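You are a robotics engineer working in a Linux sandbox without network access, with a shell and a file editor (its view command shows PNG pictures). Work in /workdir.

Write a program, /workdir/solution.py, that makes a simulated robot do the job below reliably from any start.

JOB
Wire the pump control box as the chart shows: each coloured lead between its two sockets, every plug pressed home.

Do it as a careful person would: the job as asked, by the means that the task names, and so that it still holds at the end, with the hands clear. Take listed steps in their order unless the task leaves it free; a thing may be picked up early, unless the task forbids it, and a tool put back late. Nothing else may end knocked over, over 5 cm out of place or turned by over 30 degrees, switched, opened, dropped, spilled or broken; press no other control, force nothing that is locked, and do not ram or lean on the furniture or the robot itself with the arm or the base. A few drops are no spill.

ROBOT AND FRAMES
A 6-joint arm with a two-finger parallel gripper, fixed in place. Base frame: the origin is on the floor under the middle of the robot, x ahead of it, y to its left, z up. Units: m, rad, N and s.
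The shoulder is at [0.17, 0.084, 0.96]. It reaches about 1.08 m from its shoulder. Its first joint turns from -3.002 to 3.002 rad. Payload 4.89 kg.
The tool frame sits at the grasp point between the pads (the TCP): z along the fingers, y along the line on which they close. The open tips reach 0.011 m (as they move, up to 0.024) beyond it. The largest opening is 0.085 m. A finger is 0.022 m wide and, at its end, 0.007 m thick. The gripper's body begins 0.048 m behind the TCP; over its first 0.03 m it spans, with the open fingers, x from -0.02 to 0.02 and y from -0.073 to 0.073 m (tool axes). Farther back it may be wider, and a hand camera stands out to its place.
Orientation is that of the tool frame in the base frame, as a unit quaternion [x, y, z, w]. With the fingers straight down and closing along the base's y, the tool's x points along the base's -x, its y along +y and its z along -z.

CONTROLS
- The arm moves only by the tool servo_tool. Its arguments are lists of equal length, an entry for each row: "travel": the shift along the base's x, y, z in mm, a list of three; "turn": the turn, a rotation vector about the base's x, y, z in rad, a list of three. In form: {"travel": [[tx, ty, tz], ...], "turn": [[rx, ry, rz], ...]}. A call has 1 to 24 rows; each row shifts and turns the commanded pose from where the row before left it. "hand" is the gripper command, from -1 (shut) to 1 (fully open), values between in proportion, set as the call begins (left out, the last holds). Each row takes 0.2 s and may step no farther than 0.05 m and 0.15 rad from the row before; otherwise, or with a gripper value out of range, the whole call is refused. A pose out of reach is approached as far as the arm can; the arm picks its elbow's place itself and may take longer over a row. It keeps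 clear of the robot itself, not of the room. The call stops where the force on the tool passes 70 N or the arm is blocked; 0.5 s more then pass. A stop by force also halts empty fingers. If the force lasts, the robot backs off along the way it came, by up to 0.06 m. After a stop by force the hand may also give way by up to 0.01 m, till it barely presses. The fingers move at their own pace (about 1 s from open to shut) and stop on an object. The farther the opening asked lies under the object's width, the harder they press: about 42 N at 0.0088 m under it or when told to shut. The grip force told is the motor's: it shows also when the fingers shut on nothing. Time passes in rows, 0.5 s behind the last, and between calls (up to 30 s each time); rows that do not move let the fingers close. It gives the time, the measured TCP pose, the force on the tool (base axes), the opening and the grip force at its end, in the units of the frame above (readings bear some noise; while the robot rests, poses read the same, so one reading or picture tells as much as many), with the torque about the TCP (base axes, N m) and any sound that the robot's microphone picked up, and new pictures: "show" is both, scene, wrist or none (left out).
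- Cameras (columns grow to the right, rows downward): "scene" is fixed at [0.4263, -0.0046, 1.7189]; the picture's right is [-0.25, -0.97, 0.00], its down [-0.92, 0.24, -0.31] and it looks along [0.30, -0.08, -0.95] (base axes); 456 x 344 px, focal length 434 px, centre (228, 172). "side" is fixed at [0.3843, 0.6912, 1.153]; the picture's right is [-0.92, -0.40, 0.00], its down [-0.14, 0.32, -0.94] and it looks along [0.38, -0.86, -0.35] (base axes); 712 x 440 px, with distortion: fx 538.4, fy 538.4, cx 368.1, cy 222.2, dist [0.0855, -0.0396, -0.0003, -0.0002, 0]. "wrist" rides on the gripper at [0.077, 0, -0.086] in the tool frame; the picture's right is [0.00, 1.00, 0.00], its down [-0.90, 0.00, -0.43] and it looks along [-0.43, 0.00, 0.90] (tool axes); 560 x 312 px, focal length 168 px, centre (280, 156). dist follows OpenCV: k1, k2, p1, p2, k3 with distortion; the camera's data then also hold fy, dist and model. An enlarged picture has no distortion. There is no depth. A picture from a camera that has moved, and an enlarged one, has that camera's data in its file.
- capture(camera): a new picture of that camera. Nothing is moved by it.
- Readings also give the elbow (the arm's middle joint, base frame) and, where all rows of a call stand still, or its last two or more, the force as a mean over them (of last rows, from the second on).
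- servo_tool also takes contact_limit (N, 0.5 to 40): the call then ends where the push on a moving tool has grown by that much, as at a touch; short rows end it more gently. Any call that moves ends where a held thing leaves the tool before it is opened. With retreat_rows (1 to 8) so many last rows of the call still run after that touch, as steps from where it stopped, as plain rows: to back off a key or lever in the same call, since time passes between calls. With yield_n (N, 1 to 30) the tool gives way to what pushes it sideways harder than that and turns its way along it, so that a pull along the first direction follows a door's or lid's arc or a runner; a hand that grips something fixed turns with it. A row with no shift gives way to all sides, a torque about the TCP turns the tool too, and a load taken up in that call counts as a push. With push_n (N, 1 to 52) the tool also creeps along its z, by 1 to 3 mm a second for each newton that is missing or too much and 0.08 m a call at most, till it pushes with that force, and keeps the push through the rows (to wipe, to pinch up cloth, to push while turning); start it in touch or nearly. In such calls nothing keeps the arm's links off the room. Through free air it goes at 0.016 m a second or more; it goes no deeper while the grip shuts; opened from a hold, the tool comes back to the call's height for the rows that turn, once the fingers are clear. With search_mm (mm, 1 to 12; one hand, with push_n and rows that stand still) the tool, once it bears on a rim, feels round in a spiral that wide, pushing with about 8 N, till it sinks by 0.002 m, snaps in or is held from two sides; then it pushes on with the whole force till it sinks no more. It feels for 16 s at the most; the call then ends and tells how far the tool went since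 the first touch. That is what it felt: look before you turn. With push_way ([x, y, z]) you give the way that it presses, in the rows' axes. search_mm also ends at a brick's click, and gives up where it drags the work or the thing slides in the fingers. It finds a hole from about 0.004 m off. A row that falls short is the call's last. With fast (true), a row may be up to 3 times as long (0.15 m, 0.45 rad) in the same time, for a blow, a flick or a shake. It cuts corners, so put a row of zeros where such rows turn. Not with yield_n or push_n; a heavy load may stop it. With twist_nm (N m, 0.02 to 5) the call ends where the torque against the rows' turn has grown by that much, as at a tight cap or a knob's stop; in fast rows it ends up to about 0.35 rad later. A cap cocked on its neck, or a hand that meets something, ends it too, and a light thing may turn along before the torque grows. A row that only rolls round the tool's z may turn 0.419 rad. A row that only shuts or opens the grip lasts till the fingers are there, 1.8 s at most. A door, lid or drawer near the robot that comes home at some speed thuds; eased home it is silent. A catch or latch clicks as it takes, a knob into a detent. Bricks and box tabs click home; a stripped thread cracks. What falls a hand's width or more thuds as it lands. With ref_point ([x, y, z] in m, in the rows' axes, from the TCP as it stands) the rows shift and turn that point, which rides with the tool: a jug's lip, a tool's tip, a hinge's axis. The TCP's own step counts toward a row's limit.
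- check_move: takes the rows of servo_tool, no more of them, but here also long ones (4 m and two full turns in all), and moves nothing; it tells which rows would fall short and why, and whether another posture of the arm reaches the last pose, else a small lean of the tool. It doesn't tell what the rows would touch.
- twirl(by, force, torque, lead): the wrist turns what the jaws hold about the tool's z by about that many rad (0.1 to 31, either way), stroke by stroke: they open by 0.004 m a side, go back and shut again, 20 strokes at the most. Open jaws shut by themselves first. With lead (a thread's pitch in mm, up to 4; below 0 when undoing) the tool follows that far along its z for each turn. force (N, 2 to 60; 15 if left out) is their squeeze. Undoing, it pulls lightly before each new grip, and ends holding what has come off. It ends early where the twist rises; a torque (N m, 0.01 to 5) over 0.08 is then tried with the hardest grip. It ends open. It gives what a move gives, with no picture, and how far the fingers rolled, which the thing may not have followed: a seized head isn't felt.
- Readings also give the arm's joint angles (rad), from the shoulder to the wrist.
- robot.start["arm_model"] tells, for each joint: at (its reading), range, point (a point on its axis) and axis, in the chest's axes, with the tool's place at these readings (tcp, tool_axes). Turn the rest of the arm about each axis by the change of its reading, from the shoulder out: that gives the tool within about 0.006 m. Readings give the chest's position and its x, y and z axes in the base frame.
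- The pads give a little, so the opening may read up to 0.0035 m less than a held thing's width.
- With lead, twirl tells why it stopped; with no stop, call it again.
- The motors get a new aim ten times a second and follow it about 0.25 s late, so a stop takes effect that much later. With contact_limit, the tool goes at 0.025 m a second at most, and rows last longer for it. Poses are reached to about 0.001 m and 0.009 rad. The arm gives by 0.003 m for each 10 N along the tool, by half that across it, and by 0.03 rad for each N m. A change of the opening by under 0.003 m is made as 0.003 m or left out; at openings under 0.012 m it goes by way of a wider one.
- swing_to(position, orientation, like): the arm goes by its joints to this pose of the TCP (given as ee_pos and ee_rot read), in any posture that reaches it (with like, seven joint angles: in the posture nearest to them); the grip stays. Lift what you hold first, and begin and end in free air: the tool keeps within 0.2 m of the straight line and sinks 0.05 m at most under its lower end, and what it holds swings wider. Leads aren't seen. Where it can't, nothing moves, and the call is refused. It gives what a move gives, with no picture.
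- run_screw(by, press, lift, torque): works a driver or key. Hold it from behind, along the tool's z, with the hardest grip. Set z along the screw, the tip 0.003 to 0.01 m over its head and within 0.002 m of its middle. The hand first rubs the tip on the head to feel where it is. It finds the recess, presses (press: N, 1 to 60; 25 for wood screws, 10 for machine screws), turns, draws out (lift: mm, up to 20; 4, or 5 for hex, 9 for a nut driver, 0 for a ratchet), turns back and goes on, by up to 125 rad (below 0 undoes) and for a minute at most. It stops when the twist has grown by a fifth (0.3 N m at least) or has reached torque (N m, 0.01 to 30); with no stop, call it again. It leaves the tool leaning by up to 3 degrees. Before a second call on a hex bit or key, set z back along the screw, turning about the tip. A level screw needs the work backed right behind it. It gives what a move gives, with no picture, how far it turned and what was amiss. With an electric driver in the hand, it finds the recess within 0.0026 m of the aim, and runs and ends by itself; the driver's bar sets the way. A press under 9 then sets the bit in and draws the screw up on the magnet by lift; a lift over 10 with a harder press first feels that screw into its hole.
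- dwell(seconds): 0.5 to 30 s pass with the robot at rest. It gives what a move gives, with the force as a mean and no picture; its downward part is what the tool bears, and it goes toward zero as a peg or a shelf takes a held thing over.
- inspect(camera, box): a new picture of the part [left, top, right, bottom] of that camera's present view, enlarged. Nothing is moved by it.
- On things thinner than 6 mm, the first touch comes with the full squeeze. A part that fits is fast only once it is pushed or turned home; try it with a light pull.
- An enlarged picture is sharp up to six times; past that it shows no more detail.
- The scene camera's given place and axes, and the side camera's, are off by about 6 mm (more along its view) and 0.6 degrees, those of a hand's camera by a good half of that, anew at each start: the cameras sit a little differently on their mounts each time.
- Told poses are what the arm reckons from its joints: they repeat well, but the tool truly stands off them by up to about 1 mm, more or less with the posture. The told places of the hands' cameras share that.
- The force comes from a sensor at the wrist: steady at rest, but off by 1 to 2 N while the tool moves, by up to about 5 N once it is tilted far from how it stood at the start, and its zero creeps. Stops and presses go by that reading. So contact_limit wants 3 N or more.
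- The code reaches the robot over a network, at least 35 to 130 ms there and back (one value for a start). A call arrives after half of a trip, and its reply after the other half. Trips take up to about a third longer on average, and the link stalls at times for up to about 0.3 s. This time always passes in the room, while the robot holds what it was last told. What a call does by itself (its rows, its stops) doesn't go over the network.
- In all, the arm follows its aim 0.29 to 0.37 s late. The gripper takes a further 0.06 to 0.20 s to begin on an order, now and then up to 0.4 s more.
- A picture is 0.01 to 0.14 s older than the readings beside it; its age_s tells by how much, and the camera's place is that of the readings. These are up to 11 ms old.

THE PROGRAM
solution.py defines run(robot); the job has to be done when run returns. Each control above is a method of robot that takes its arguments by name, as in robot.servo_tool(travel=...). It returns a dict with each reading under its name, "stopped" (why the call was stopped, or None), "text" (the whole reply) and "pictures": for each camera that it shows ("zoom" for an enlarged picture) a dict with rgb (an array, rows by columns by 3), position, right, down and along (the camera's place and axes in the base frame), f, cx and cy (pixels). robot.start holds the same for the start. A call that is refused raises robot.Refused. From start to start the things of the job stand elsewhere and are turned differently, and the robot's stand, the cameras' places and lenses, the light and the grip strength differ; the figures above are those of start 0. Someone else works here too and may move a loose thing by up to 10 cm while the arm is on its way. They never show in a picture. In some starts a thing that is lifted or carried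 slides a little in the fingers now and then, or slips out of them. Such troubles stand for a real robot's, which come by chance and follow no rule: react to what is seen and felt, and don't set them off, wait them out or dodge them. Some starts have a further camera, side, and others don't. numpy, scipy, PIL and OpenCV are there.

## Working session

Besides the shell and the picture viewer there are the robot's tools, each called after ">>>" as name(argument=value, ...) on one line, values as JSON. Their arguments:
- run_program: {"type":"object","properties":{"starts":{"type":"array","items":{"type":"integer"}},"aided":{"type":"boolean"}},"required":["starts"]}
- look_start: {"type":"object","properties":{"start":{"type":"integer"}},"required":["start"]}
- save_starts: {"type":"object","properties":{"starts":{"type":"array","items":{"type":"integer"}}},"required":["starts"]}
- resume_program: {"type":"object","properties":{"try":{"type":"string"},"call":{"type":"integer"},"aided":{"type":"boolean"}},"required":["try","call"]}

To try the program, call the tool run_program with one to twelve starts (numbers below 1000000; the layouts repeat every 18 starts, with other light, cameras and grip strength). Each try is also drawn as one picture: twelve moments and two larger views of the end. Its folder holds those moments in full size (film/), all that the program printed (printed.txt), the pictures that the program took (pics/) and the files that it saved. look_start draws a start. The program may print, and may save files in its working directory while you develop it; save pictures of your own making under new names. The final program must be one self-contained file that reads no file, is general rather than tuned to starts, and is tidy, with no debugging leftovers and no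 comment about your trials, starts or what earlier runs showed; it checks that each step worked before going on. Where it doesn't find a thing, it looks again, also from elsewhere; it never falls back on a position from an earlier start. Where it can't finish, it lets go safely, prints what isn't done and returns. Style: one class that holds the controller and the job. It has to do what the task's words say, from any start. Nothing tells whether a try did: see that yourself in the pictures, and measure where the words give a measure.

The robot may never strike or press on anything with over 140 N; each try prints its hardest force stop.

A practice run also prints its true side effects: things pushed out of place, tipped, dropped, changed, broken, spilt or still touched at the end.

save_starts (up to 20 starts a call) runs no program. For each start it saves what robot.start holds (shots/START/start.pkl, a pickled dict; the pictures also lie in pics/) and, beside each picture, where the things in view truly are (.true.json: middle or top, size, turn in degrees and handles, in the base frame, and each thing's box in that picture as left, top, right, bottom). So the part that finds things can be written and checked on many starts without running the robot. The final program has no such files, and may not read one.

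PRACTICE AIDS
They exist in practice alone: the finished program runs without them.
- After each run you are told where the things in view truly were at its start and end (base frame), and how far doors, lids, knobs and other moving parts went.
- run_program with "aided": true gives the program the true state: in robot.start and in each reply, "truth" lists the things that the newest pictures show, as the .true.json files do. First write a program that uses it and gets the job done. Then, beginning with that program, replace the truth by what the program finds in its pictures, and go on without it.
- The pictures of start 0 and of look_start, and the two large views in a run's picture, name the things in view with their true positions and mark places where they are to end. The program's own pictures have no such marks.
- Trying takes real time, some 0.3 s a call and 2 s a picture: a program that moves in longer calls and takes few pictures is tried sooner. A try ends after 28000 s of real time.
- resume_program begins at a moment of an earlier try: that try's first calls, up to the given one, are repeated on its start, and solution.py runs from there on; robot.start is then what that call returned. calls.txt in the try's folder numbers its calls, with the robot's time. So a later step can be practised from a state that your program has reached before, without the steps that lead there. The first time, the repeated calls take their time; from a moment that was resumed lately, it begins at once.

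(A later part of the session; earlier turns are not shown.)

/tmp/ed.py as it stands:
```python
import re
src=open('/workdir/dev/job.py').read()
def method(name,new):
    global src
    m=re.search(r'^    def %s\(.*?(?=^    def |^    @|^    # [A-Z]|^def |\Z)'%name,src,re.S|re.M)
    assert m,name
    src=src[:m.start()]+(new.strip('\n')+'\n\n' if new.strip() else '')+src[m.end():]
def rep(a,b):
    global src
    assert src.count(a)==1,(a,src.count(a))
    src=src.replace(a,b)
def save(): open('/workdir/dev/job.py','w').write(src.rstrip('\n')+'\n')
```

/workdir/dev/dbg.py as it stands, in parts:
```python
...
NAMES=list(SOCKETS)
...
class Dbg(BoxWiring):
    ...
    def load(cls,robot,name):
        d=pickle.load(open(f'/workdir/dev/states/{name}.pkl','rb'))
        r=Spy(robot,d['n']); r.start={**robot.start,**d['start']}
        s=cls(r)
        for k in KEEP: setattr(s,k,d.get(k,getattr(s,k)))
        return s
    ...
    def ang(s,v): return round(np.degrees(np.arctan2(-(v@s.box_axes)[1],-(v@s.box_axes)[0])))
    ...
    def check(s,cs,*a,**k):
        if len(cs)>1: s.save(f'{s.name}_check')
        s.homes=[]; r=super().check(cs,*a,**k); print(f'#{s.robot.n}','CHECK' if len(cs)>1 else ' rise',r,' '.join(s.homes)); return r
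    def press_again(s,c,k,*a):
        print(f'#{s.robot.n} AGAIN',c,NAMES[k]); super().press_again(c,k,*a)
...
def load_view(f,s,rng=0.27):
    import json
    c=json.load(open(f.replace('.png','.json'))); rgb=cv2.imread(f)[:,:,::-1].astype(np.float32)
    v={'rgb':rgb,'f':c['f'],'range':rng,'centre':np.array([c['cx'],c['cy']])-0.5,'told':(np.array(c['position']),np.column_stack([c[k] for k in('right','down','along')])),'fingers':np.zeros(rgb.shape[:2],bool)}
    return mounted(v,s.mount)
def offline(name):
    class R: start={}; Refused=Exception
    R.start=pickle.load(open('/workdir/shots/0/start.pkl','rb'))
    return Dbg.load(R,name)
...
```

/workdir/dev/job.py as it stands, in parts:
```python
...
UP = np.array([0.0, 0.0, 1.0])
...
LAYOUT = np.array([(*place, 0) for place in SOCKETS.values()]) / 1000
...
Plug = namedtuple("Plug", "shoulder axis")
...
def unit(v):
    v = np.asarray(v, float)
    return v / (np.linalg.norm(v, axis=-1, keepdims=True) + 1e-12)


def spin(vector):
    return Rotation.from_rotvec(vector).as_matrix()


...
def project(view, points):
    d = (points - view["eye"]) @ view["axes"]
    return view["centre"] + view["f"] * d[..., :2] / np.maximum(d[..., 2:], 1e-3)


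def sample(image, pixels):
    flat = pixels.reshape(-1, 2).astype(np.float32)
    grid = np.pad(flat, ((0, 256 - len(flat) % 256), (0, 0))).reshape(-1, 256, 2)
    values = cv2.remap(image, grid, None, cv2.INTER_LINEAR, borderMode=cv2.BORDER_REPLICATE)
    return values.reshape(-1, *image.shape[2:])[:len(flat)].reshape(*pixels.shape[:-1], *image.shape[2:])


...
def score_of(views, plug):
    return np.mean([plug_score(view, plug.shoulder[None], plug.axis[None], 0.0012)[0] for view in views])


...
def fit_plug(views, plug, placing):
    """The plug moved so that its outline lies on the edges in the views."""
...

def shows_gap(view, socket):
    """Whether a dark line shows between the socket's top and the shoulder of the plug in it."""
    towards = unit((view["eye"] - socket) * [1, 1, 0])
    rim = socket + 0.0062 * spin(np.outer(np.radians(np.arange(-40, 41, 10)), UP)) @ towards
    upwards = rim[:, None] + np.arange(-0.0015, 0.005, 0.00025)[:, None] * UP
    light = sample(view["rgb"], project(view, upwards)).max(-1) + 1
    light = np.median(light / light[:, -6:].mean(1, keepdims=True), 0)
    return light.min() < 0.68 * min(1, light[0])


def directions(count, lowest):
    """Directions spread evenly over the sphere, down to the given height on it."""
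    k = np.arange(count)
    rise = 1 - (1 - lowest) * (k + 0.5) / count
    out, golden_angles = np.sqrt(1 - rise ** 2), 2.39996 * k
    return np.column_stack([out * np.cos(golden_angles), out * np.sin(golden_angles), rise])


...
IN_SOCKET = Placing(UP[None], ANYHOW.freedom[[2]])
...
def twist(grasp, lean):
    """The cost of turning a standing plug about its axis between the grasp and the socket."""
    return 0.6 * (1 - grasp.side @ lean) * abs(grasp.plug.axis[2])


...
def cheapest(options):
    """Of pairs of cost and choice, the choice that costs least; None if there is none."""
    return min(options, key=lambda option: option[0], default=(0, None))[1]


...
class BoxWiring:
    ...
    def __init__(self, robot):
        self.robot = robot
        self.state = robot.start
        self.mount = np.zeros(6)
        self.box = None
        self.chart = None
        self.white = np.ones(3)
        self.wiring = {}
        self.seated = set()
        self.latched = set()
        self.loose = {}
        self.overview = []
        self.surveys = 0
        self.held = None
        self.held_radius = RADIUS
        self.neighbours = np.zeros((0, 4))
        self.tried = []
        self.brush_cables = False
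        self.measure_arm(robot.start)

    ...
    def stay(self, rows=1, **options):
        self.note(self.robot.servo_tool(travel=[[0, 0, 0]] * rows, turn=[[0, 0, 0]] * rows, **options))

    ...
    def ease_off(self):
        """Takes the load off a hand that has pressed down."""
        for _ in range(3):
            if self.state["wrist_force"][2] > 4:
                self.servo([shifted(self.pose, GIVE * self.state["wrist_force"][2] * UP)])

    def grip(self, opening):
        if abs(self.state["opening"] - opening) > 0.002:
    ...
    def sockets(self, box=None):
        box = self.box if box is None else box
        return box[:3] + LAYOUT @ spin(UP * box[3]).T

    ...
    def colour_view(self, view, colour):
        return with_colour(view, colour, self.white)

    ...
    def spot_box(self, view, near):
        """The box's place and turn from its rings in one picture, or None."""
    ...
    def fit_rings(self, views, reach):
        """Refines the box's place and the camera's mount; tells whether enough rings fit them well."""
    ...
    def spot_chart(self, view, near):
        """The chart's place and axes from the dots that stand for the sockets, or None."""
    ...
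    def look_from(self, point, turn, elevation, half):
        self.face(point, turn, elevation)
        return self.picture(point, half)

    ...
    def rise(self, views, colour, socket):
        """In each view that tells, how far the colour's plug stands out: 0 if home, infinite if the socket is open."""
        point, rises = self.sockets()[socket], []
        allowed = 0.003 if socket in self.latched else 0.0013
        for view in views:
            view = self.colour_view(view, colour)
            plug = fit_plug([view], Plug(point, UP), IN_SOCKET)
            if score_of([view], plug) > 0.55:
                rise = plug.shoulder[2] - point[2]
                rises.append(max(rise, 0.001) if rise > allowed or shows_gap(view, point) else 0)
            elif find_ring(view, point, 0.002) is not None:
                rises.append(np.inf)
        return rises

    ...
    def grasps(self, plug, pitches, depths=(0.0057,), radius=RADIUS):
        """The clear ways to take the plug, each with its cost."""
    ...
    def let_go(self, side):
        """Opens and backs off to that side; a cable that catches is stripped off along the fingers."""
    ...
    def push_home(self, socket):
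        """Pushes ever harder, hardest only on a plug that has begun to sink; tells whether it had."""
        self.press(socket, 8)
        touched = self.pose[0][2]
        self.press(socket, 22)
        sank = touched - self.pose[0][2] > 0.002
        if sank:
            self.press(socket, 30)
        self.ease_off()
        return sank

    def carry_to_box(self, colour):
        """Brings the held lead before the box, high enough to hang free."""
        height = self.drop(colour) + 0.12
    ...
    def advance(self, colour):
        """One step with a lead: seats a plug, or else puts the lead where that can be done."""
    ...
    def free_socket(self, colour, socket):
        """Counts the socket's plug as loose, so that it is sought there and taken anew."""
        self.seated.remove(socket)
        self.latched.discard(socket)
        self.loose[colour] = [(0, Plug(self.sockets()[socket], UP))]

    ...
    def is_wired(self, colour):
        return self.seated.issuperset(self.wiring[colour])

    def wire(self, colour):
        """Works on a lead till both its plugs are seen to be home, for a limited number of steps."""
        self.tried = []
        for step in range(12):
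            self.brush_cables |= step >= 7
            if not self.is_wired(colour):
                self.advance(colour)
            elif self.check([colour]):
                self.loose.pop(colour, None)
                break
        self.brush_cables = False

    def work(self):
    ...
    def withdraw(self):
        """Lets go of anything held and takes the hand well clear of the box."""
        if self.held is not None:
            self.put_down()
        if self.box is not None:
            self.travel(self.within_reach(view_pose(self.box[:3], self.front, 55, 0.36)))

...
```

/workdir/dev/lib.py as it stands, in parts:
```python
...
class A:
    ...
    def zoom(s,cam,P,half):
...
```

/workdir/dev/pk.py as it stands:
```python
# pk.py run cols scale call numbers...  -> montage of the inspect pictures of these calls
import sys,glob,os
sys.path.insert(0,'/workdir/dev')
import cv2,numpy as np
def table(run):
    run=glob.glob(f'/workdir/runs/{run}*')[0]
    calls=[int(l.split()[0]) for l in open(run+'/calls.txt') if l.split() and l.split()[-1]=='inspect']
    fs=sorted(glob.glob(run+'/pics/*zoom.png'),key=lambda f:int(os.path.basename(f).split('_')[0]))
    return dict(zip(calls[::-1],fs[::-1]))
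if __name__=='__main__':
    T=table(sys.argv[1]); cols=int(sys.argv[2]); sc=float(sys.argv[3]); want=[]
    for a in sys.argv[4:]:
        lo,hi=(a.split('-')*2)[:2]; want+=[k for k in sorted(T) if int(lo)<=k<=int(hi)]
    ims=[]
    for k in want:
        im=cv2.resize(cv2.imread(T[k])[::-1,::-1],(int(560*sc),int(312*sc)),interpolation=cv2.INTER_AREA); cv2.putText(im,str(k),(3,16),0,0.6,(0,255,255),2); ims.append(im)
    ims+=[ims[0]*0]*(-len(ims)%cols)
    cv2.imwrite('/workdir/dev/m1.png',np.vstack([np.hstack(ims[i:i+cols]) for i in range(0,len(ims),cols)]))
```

View /workdir/dev/m1.png

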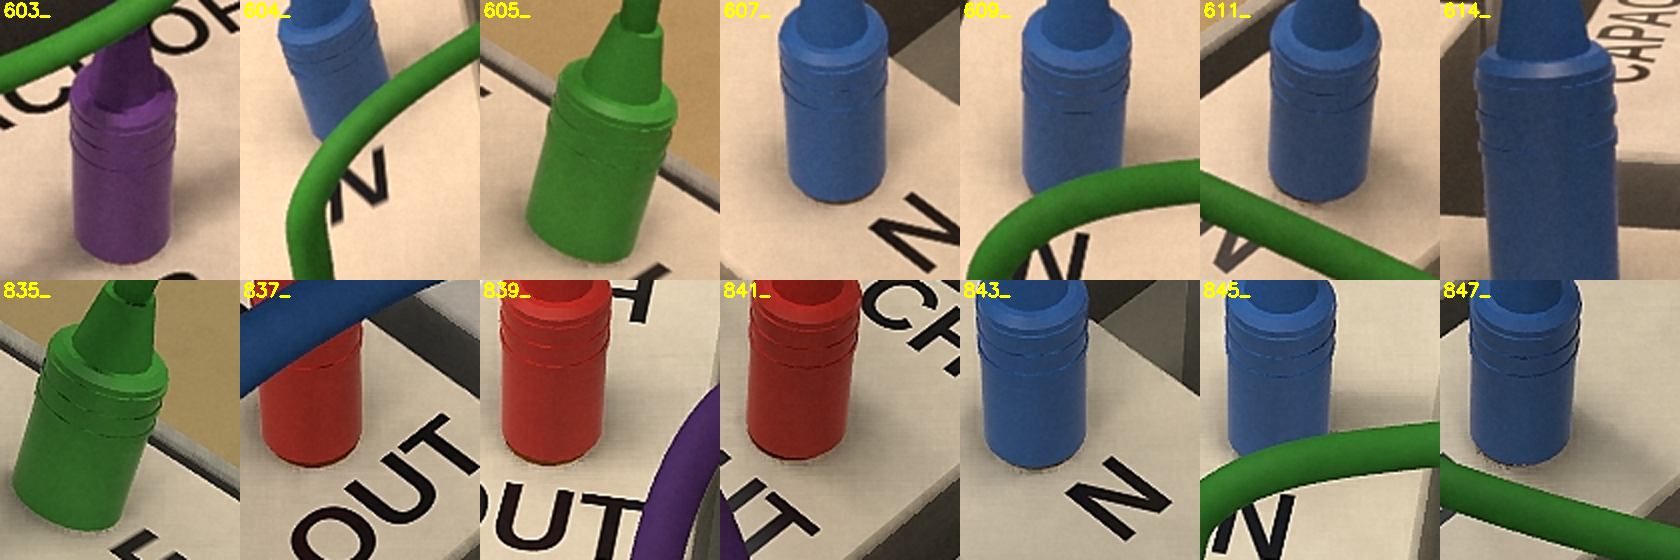

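```bash
cd /workdir; cat > /tmp/gap3.py <<'E'
import sys; sys.path.insert(0,'/workdir/dev')
from dbg import *
import pk,glob,collections,json
def area(view, socket):
    towards = unit((view["eye"] - socket) * [1, 1, 0])
    rim = socket + 0.0062 * spin(np.outer(np.radians(np.arange(-40, 41, 10)), UP)) @ towards
    upwards = rim[:, None] + np.arange(-0.0015, 0.005, 0.00025)[:, None] * UP
    light = sample(view["rgb"], project(view, upwards)).max(-1) + 1
    light = light / light[:, -6:].mean(1, keepdims=True)
    a=np.median(np.maximum(0, 0.85*np.minimum(1,light[:, :1]) - light).sum(1))*0.25
    return a
def rebuild(run):
    T=pk.table(run); ks=sorted(T); s=offline('035_start49_check'); s.mount=np.zeros(6); s.latched=set()
    v=load_view(T[ks[0]],s); aim=v['eye']+v['axes'][:,2]*(0.78-v['eye'][2])/v['axes'][2,2]
    s.box=s.spot_box(v,aim); vs=[load_view(T[k],s) for k in ks[2:6]]
    ok=[s.fit_rings(vs,r) for r in (0.012,0.004)]
    near = s.box[:3] - 0.27 * s.front + 0.08 * UP; v=load_view(T[ks[1]],s); o,ax=s.spot_chart(v,near)
    m=np.array([(u, w, 0) for u in np.linspace(-0.1, 0.1, 9) for w in (-0.19, 0.19)]); s.white=np.median(sample(cv2.blur(v['rgb'],(3,3)), project(v, o + m @ ax.T)), 0)
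    return s,T
if __name__=='__main__':
  for d in sorted(glob.glob('/workdir/runs/040_start*')):
    run=os.path.basename(d); s,T=rebuild(run); A=[]
    for k in sorted(T)[-52:]:
        v=load_view(T[k],s); P=s.sockets()+0.005*UP; px=project(v,P); so=np.argmin(np.linalg.norm(px-[280,156],axis=1))
        c=[c for c in s.wiring if so in s.wiring[c]][0]; p=s.sockets()[so]
        if np.linalg.norm(px[so]-[280,156])>60 or v['f']<900: continue
        cv=s.colour_view(v,c); plug=fit_plug([cv],Plug(p,UP),IN_SOCKET)
        if score_of([cv],plug)>0.55: A.append((round(float(area(v,p)),2),c[:3],int(so),int(shows_gap(v,p))))
    print(run,len(A),sorted(A)[::-1][:7])
  s=offline('035_start49_check')
  for run in ('036_start49','037_start49','039_start49'):
    d=f'/workdir/runs/{run}'; out=[]
    vs=sorted(glob.glob(d+'/v*.pkl'),key=lambda f:int(os.path.basename(f)[1:-4])); fs=sorted(glob.glob(d+'/pics/*zoom.png'),key=lambda f:int(os.path.basename(f).split('_')[0]))[-len(vs):]
    for pv,f in zip(vs,fs):
        v=load_view(f,s); v.update(pickle.load(open(pv,'rb')))
        for so in s.wiring['green']:
            if np.linalg.norm(project(v,s.sockets()[so]+0.005*UP)-[280,156])<70: out.append(f'{NAMES[so][:3]}:{area(v,s.sockets()[so]):.2f}')
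    print(run,*out)
E
python3 /tmp/gap3.py
```

```text
040_start100 29 [(0.13, 'blu', 1, 1), (0.1, 'blu', 1, 1), (0.05, 'blu', 1, 0), (0.04, 'blu', 1, 0), (0.02, 'ora', 13, 0), (0.0, 'red', 5, 0), (0.0, 'red', 5, 0)]
040_start101 29 [(0.59, 'blu', 1, 1), (0.02, 'red', 4, 0), (0.01, 'red', 4, 0), (0.01, 'blu', 1, 0), (0.01, 'blu', 1, 0), (0.01, 'blu', 1, 0), (0.0, 'red', 5, 0)]
040_start102 25 [(0.27, 'blu', 1, 0), (0.0, 'red', 5, 0), (0.0, 'red', 5, 0), (0.0, 'red', 5, 0), (0.0, 'red', 4, 0), (0.0, 'red', 4, 0), (0.0, 'pur', 9, 0)]
040_start103 25 [(0.01, 'blu', 1, 0), (0.01, 'blu', 1, 0), (0.0, 'red', 5, 0), (0.0, 'red', 5, 0), (0.0, 'red', 5, 0), (0.0, 'red', 4, 0), (0.0, 'red', 4, 0)]
040_start104 24 [(0.02, 'red', 4, 0), (0.02, 'ora', 8, 0), (0.01, 'red', 4, 0), (0.01, 'blu', 1, 0), (0.0, 'red', 5, 0), (0.0, 'red', 5, 0), (0.0, 'red', 5, 0)]
040_start105 26 [(0.02, 'blu', 1, 0), (0.01, 'blu', 1, 0), (0.0, 'red', 5, 0), (0.0, 'red', 5, 0), (0.0, 'red', 4, 0), (0.0, 'red', 4, 0), (0.0, 'red', 4, 0)]
040_start106 31 [(0.5, 'blu', 1, 1), (0.17, 'blu', 1, 1), (0.02, 'blu', 1, 0), (0.01, 'blu', 11, 0), (0.01, 'blu', 1, 0), (0.01, 'blu', 1, 0), (0.01, 'bla', 6, 0)]
040_start107 23 [(0.02, 'gre', 2, 0), (0.01, 'red', 5, 0), (0.01, 'bro', 0, 0), (0.01, 'blu', 11, 0), (0.01, 'blu', 1, 0), (0.0, 'red', 5, 0), (0.0, 'red', 5, 0)]
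040_start108 32 [(0.65, 'blu', 1, 1), (0.18, 'red', 4, 1), (0.18, 'red', 4, 1), (0.13, 'red', 4, 1), (0.13, 'red', 4, 1), (0.12, 'blu', 1, 0), (0.12, 'blu', 1, 0)]
036_start49 mai:0.29 mai:0.15 mai:0.01 mot:0.44 mot:0.34 mot:0.27
037_start49 mai:0.24 mai:0.00 mai:0.02 mai:0.18 mai:0.00 mai:0.00 mai:0.00 mot:0.37 mot:0.24 mot:0.29 mot:0.34 mot:0.00 mot:0.00 mot:0.00
039_start49 mai:0.16 mai:0.00 mot:0.27 mot:0.60 mot:0.42 mot:0.22 mot:0.27 mot:0.36 mai:0.17 mai:0.02 mot:0.00 mot:0.00 mai:0.30 mai:0.01 mai:0.00
```

```bash
cd /workdir; cat > /tmp/e1.py <<'E'
exec(open('/tmp/ed.py').read())
a=src.index('def shows_gap'); b=src.index('def directions(')
src=src[:a]+'''def shows_gap(view, socket):
    """Whether more than a hairline of shadow shows between the socket's top and the shoulder of the plug in it."""
    step, towards = 0.00025, unit((view["eye"] - socket) * [1, 1, 0])
    rim = socket + 0.0062 * spin(np.outer(np.radians(np.arange(-40, 41, 10)), UP)) @ towards
    upwards = rim[:, None] + np.arange(-6, 20)[:, None] * step * UP
    light = sample(view["rgb"], project(view, upwards)).max(-1) + 1
    light /= light[:, -6:].mean(1, keepdims=True)
    shadow = np.maximum(0, 0.85 * np.minimum(1, light[:, :1]) - light)
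    return np.median(shadow.sum(1)) * step > 0.00021


'''+src[b:]
rep('''        self.latched = set()
''','''        self.latched = set()
        self.pressed_again = set()
''')
rep('''                rises.append(max(rise, 0.001) if rise > allowed or shows_gap(view, point) else 0)
''','''                out = rise > allowed or (socket not in self.pressed_again and shows_gap(view, point))
                rises.append(max(rise, 0.001) if out else 0)
''')
rep('''            self.ease_off()
            self.let_go(grasp.side)
        self.seated.add(socket)
''','''            self.ease_off()
            self.let_go(grasp.side)
            self.pressed_again.add(socket)
        self.seated.add(socket)
''')
save()
E
python3 /tmp/e1.py; awk 'length>120' dev/job.py; python3 /tmp/gap3.py 2>&1 | head -9 | cut -c1-110; sed -n '/def press_again/,/def is_wired/p' dev/job.py
```

```text
040_start100 29 [(0.13, 'blu', 1, 0), (0.1, 'blu', 1, 0), (0.05, 'blu', 1, 0), (0.04, 'blu', 1, 0), (0.02, 'or
040_start101 29 [(0.59, 'blu', 1, 1), (0.02, 'red', 4, 0), (0.01, 'red', 4, 0), (0.01, 'blu', 1, 0), (0.01, 'b
040_start102 25 [(0.27, 'blu', 1, 1), (0.0, 'red', 5, 0), (0.0, 'red', 5, 0), (0.0, 'red', 5, 0), (0.0, 'red',
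040_start103 25 [(0.01, 'blu', 1, 0), (0.01, 'blu', 1, 0), (0.0, 'red', 5, 0), (0.0, 'red', 5, 0), (0.0, 'red'
040_start104 24 [(0.02, 'red', 4, 0), (0.02, 'ora', 8, 0), (0.01, 'red', 4, 0), (0.01, 'blu', 1, 0), (0.0, 're
040_start105 26 [(0.02, 'blu', 1, 0), (0.01, 'blu', 1, 0), (0.0, 'red', 5, 0), (0.0, 'red', 5, 0), (0.0, 'red'
040_start106 31 [(0.5, 'blu', 1, 1), (0.17, 'blu', 1, 0), (0.02, 'blu', 1, 0), (0.01, 'blu', 11, 0), (0.01, 'b
040_start107 23 [(0.02, 'gre', 2, 0), (0.01, 'red', 5, 0), (0.01, 'bro', 0, 0), (0.01, 'blu', 11, 0), (0.01, '
040_start108 32 [(0.65, 'blu', 1, 1), (0.18, 'red', 4, 0), (0.18, 'red', 4, 0), (0.13, 'red', 4, 0), (0.13, 'r
    def press_again(self, colour, socket, rise, views):
        """Presses home a plug that stands a little out of its socket."""
        self.free_socket(colour, socket)
        options = self.grasps(Plug(self.sockets()[socket] + rise * UP, UP), (35, 45))
        grasp = cheapest((cost + twist(grasp, self.front), grasp) for cost, grasp in options)
        if grasp is not None and self.take(colour, grasp, [self.colour_view(view, colour) for view in views]):
            for force in (8, 22, 30):
                self.press(socket, force)
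            self.ease_off()
            self.let_go(grasp.side)
            self.pressed_again.add(socket)
        self.seated.add(socket)

    def check(self, colours, sights=((-25, 30), (25, 30))):
        """Looks whether the leads' plugs are home and sees to those that are not; tells whether all were."""
        points = self.sockets() + 0.01 * UP
        centre = points[[socket for colour in colours for socket in self.wiring[colour]]].mean(0)
        views = {(colour, socket): [] for colour in colours for socket in self.wiring[colour] if socket in self.seated}
        for turn, elevation in sights:
            self.face(centre, turn, elevation)
            for colour, socket in views:
                views[colour, socket].append(self.picture(points[socket], 0.04))
        sound = True
        for colour, socket in views:
            rises = self.rise(views[colour, socket], colour, socket) or [np.inf]
            if median_low(rises) > 0:
                close = [self.look_from(self.sockets()[socket], turn, 48, 0.04) for turn in (-45, 10, 45)]
                rise = median_low(self.rise(close, colour, socket) or rises)
                if rise > 0.005:
                    self.free_socket(colour, socket)
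                elif rise > 0:
                    self.press_again(colour, socket, rise, close)
                sound &= rise == 0
        return sound

    def is_wired(self, colour):
```

View /workdir/runs/040_start108/film.png

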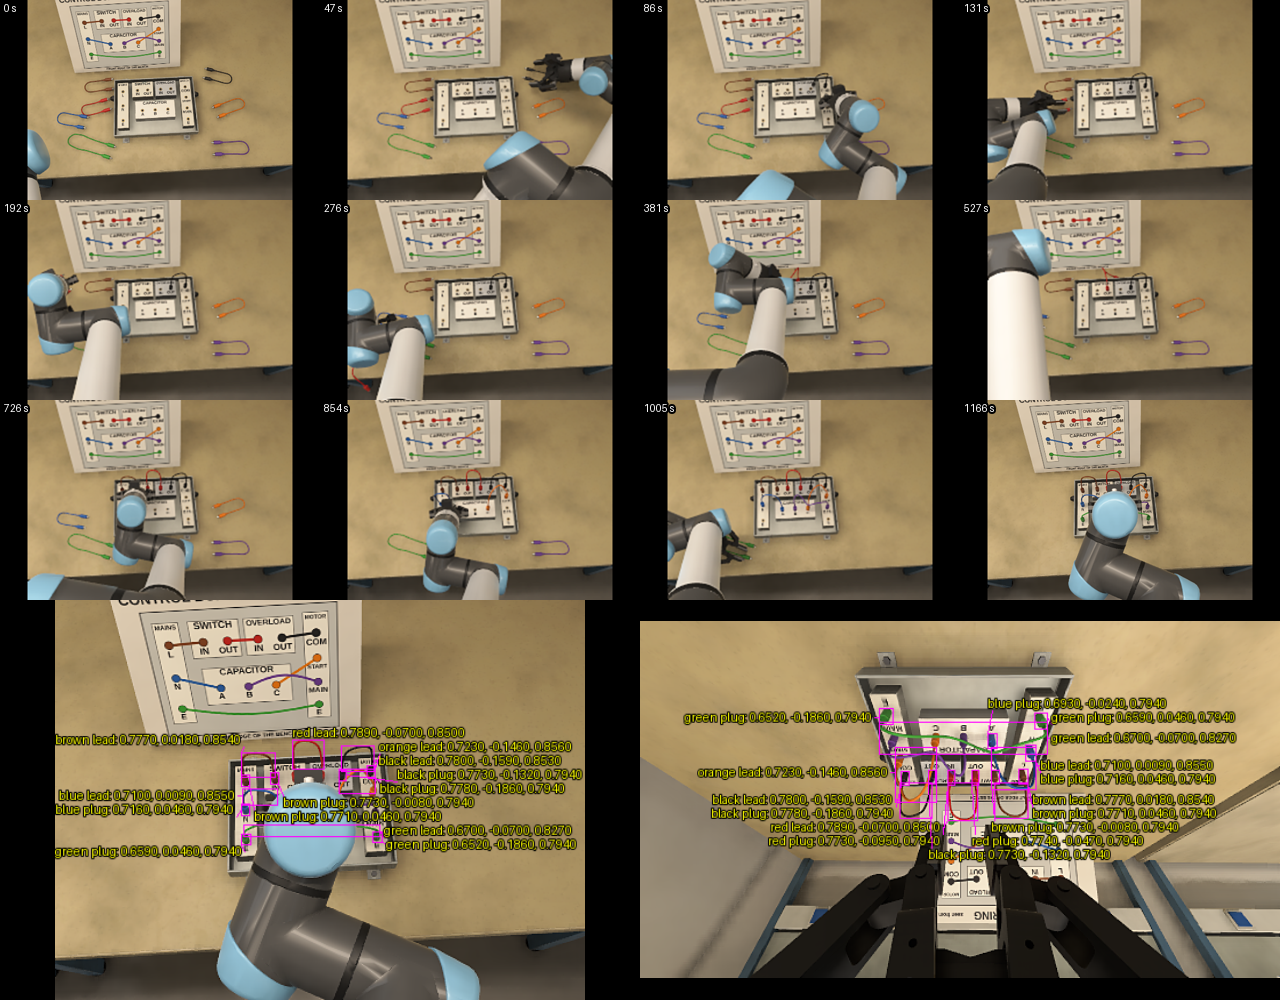

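```bash
cd /workdir; cat > /tmp/g.py <<'E'
import sys; sys.path.insert(0,'/workdir/dev')
from dbg import *
for st in ('035_start49_check','035_start36_check','035_start53_check'):
    s=offline(st); s.seated=set(range(14)); out=[]
    for k in range(14):
        s.seated.remove(k); r=[]
        for b in (False,True):
            s.brush_cables=b
            o=[(c+twist(g,s.front),g) for c,g in s.grasps(Plug(s.sockets()[k]+0.001*UP,UP),(35,45))]
            g=cheapest(o); r.append('-' if g is None else f'{s.ang(g.side)}/{min(c for c,_ in o):.1f}')
        s.seated.add(k); out.append(f'{k}:'+'|'.join(r))
    print(*out)
E
python3 /tmp/g.py
```

```text
0:-80/0.9|-80/0.9 1:-80/0.8|-80/0.8 2:0/0.3|0/0.3 3:-|-90/4.7 4:-|-10/5.7 5:-|-40/5.8 6:-|90/6.0 7:90/0.9|90/0.9 8:90/0.9|90/0.9 9:90/0.9|90/0.9 10:0/0.3|0/0.3 11:0/2.3|0/2.3 12:0/2.5|0/2.5 13:-10/2.6|-10/2.6
0:-80/0.9|-80/0.9 1:-80/0.8|-80/0.8 2:0/0.3|0/0.3 3:-130/1.5|-130/1.5 4:-|-10/5.7 5:-|-40/5.8 6:130/3.1|130/3.1 7:90/0.9|90/0.9 8:90/0.9|90/0.9 9:90/0.9|90/0.9 10:0/0.3|0/0.3 11:0/2.3|0/2.3 12:0/2.5|0/2.5 13:-10/2.6|-10/2.6
0:-80/0.9|-80/0.9 1:-80/0.8|-80/0.8 2:0/0.3|0/0.3 3:-|-90/4.7 4:-|-10/5.7 5:-|-40/5.8 6:-|90/6.0 7:90/0.9|90/0.9 8:90/0.9|90/0.9 9:90/0.9|90/0.9 10:0/0.3|0/0.3 11:0/2.3|0/2.3 12:0/2.5|0/2.5 13:-10/2.6|-10/2.6
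```

```bash
cd /workdir; cat > /tmp/e1.py <<'E'
exec(open('/tmp/ed.py').read())
method('wire','''
    def wire(self, colour):
        """Works on a lead till both its plugs are seen to be home, for a limited number of steps."""
        self.tried, self.brush_cables = [], False
        for step in range(12):
            self.brush_cables |= step >= 7
            if not self.is_wired(colour):
                self.advance(colour)
            elif self.check([colour]):
                self.loose.pop(colour, None)
                return
''')
rep('''        for _ in range(3):
            for colour in order:
                if not self.is_wired(colour):
                    self.wire(colour)
''','''        for attempt in range(4):
            for colour in order:
                if not self.is_wired(colour):
                    self.wire(colour)
            self.brush_cables = attempt > 0
''')
save()
E
python3 /tmp/e1.py
cat > solution.py <<'E'
import sys; sys.path.insert(0,'/workdir/dev')
from dbg import *
def run(robot):
    s=Dbg.load(robot,'035_start49_check'); s.stay()
    order = sorted(s.wiring, key=lambda colour: -LAYOUT[list(s.wiring[colour]), 0].sum())
    s.name='x'; s.brush_cables=True
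    for c,k in (('red',4),('red',5),('brown',3),('black',6)):
        vs=[s.look_from(s.sockets()[k],t,48,0.04) for t in (-45,10,45)]
        s.press_again(c,k,0.001,vs)
    for i in range(3):
        if s.check(order, ((30, 40), (0, 50), (-30, 40))): break
    s.withdraw()
E
```

```text
(no output)
```

>>> resume_program(try="035_start49", call=840)

```text
start 49: the program ran to its end; ended at 1792 s after 225 calls; force stops 0; side effects: none; picture: runs/041_start49/film.png
truly, at the start (base frame, m): brown lead middle [0.915, 0.28, 0.743]; brown plug middle [0.949, 0.226, 0.746], turned 12.0 degrees; brown plug middle [0.908, 0.217, 0.746], turned 12.0 degrees; red lead middle [0.776, 0.289, 0.743]; red plug middle [0.824, 0.248, 0.746], turned 30.0 degrees; red plug middle [0.788, 0.226, 0.746], turned 30.0 degrees; blue lead middle [0.723, 0.295, 0.745]; blue plug middle [0.726, 0.226, 0.747], turned -19.0 degrees; blue plug middle [0.687, 0.243, 0.746], turned -12.0 degrees; green lead middle [0.723, 0.25, 0.742]; green plug middle [0.743, 0.159, 0.746], turned 1.0 degrees; green plug middle [0.702, 0.156, 0.746], turned -2.0 degrees; black lead middle [0.924, -0.25, 0.743]; black plug middle [0.912, -0.187, 0.746], turned 30.0 degrees; black plug middle [0.876, -0.208, 0.746], turned 30.0 degrees; orange lead middle [0.754, -0.338, 0.743]
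truly, at the end (base frame, m): brown lead middle [0.826, 0.067, 0.854]; brown plug middle [0.823, 0.042, 0.794], turned -143.0 degrees; brown plug middle [0.821, 0.096, 0.794], turned -156.0 degrees; red lead middle [0.832, -0.023, 0.853]; red plug middle [0.824, -0.044, 0.794], turned -140.0 degrees; red plug middle [0.824, 0.004, 0.794], turned -159.0 degrees; blue lead middle [0.754, 0.048, 0.855]; blue plug middle [0.743, 0.027, 0.795], turned 83.0 degrees; blue plug middle [0.758, 0.056, 0.794], turned 133.0 degrees; green lead middle [0.702, -0.023, 0.848]; green plug middle [0.708, 0.096, 0.795], turned 107.0 degrees; green plug middle [0.702, -0.136, 0.794], turned 146.0 degrees; black lead middle [0.831, -0.11, 0.816]; black plug middle [0.824, -0.082, 0.794], turned 22.0 degrees; black plug middle [0.828, -0.137, 0.795], turned 36.0 degrees; orange lead middle [0.786, -0.082, 0.843]
24.  1.] 35 -10 5.6 0.0129
#810  touch 8  1579.2 [53.7 24.4 -1. ] 8.0 []
#811  press 22  1581.6 [54.1 24.1 -1.3] 21.7 []
#812  press 30  1583.9 [54.3 23.9 -2.2] 29.2 []
#817    servo err 4.1 t=1591.2 at=[-3.3 34.  39.9] F=[3.6, -2.2, -3.4] T=[0.15, 0.15, 0.1] open=0.0252 stop=TOUCH []
#818    servo err 19.9 t=1593.1 at=[-0.1 34.2 44.2] F=[2.6, -1.8, -3.7] T=[0.11, 0.04, 0.09] open=0.0252 stop=TOUCH []
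#819    servo err 41.0 t=1594.4 at=[-4.2 35.  44.5] F=[3.7, -1.8, -5.2] T=[0.01, 0.08, 0.03] open=0.0248 stop=TOUCH []
#820    servo err 23.2 t=1596.1 at=[ 1.8 33.7 46.9] F=[2.6, -1.6, -4.4] T=[0.03, 0.04, 0.08] open=0.0248 stop=TOUCH []
#821    servo err 41.6 t=1597.4 at=[-1.9 34.  47. ] F=[3.0, -2.3, -5.2] T=[0.05, 0.02, 0.1] open=0.0248 stop=TOUCH []
#822    servo err 24.2 t=1599.1 at=[ 3.9 33.1 48. ] F=[2.7, -1.9, -5.0] T=[0.03, 0.01, 0.1] open=0.0248 stop=TOUCH []
#823    servo err 1.8 t=1600.9 at=[ 12.2  16.5 153.4] F=[1.7, -1.6, -0.7] T=[0.21, 0.17, 0.02] open=0.0252 stop=None ['heard: pop']
#828 AGAIN red overload IN
#833  take True [ 53. -24.   1.] 35 -40 5.4 0.0129
#834  touch 8  1616.4 [ 53.8 -23.7   0. ] 7.3 []
#835  press 22  1618.7 [ 54.2 -24.1  -0.8] 21.1 []
#836  press 30  1621.1 [ 54.4 -24.3  -2.5] 29.3 []
#847 AGAIN brown switch IN
#852  take True [53. 62.  1.] 35 -90 6.7 0.0133
#853  touch 8  1646.9 [53.6 62.4  0.2] 7.6 []
#854  press 22  1649.2 [53.5 62.1 -0.2] 21.3 []
#855  press 30  1651.5 [54.1 62.2 -1.7] 29.6 []
#866 AGAIN black overload OUT
#871  take True [ 53. -62.   1.] 35 90 5.6 0.0116
#872  touch 8  1676.0 [ 53.7 -61.4   0.8] 8.0 []
#873  press 22  1678.3 [ 54.2 -61.5   0.7] 22.1 []
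#874  press 30  1680.7 [ 54.7 -62.    0.2] 30.0 []
== x_check call 879
#936 FREE blue mains N
#954 AGAIN green motor E
#959  take True [ -68. -116.    1.] 35 0 5.4 0.0129
#960  touch 8  1751.5 [ -67.9 -116.7   -1.6] 7.6 []
#961  press 22  1753.8 [ -67.3 -116.3   -2.1] 22.7 []
#962  press 30  1756.2 [ -67.3 -116.3   -2.2] 31.5 []
#967 CHECK False bla:0.0/0.0/0.0 bla: bla:0.0/0.0 red:0.0/0.0 red:0.0/0.0/0.0 bro:0.0/0.0 bro:0.0/0.0/0.0 ora:0.0/0.0 ora:0.0/0.0/0.0 blu:inf/inf blu:inf/inf/inf blu:1.0/1.0/0.0 blu:0.0/1.0 pur:0.0/0.0/0.0 pur:0.0/0.0/0.0 gre:1.0/0.0/1.4 gre:1.0/0.0/0.0 gre:0.0/1.0/1.0 gre:1.3/1.0/1.3
== x_check call 967
#1021 CHECK True bla:0.0/0.0/0.0 bla: bla:0.0/1.3 red:0.0/0.0 red:0.0/0.0/0.0 bro:0.0/0.0 bro:0.0/0.0/0.0 ora:0.0/0.0 ora:0.0/0.0/0.0 blu:1.0/1.0/0.0 blu:0.0/1.0 pur:0.0/0.0/0.0 pur:0.0/0.0/0.0 gre:1.0/0.0/0.0 gre:0.0/0.0/0.0
```

```bash
cd /workdir; cat > /tmp/e1.py <<'E'
exec(open('/tmp/ed.py').read())
rep('''        for attempt in range(4):
''','''        for _ in range(4):
''')
rep('''            self.brush_cables = attempt > 0
''','')
rep('''        """Presses home a plug that stands a little out of its socket."""
        self.free_socket(colour, socket)
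''','''        """Presses home a plug that stands out of its socket; for a slight gap, only if no cable is in the way."""
        self.free_socket(colour, socket)
        self.brush_cables = rise > 0.002
''')
save()
E
python3 /tmp/e1.py; awk 'length>120' dev/job.py; diff dev/job_v7.py dev/job.py; cp dev/job.py dev/job_v8.py; cp dev/job.py solution.py
```

```text
295,296c295,296
<     """Whether a dark line shows between the socket's top and the shoulder of the plug in it."""
<     towards = unit((view["eye"] - socket) * [1, 1, 0])
---
>     """Whether more than a hairline of shadow shows between the socket's top and the shoulder of the plug in it."""
>     step, towards = 0.00025, unit((view["eye"] - socket) * [1, 1, 0])
298c298
<     upwards = rim[:, None] + np.arange(-0.0015, 0.005, 0.00025)[:, None] * UP
---
>     upwards = rim[:, None] + np.arange(-6, 20)[:, None] * step * UP
300,301c300,302
<     light = np.median(light / light[:, -6:].mean(1, keepdims=True), 0)
<     return light.min() < 0.68 * min(1, light[0])
---
>     light /= light[:, -6:].mean(1, keepdims=True)
>     shadow = np.maximum(0, 0.85 * np.minimum(1, light[:, :1]) - light)
>     return np.median(shadow.sum(1)) * step > 0.00021
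501a503
>         self.pressed_again = set()
1008c1010,1011
<                 rises.append(max(rise, 0.001) if rise > allowed or shows_gap(view, point) else 0)
---
>                 out = rise > allowed or (socket not in self.pressed_again and shows_gap(view, point))
>                 rises.append(max(rise, 0.001) if out else 0)
1330c1333
<         """Presses home a plug that stands a little out of its socket."""
---
>         """Presses home a plug that stands out of its socket; for a slight gap, only if no cable is in the way."""
1331a1335
>         self.brush_cables = rise > 0.002
1338a1343
>             self.pressed_again.add(socket)
1368c1373
<         self.tried = []
---
>         self.tried, self.brush_cables = [], False
1375,1376c1380
<                 break
<         self.brush_cables = False
---
>                 return
1385c1389
<         for _ in range(3):
---
>         for _ in range(4):
```

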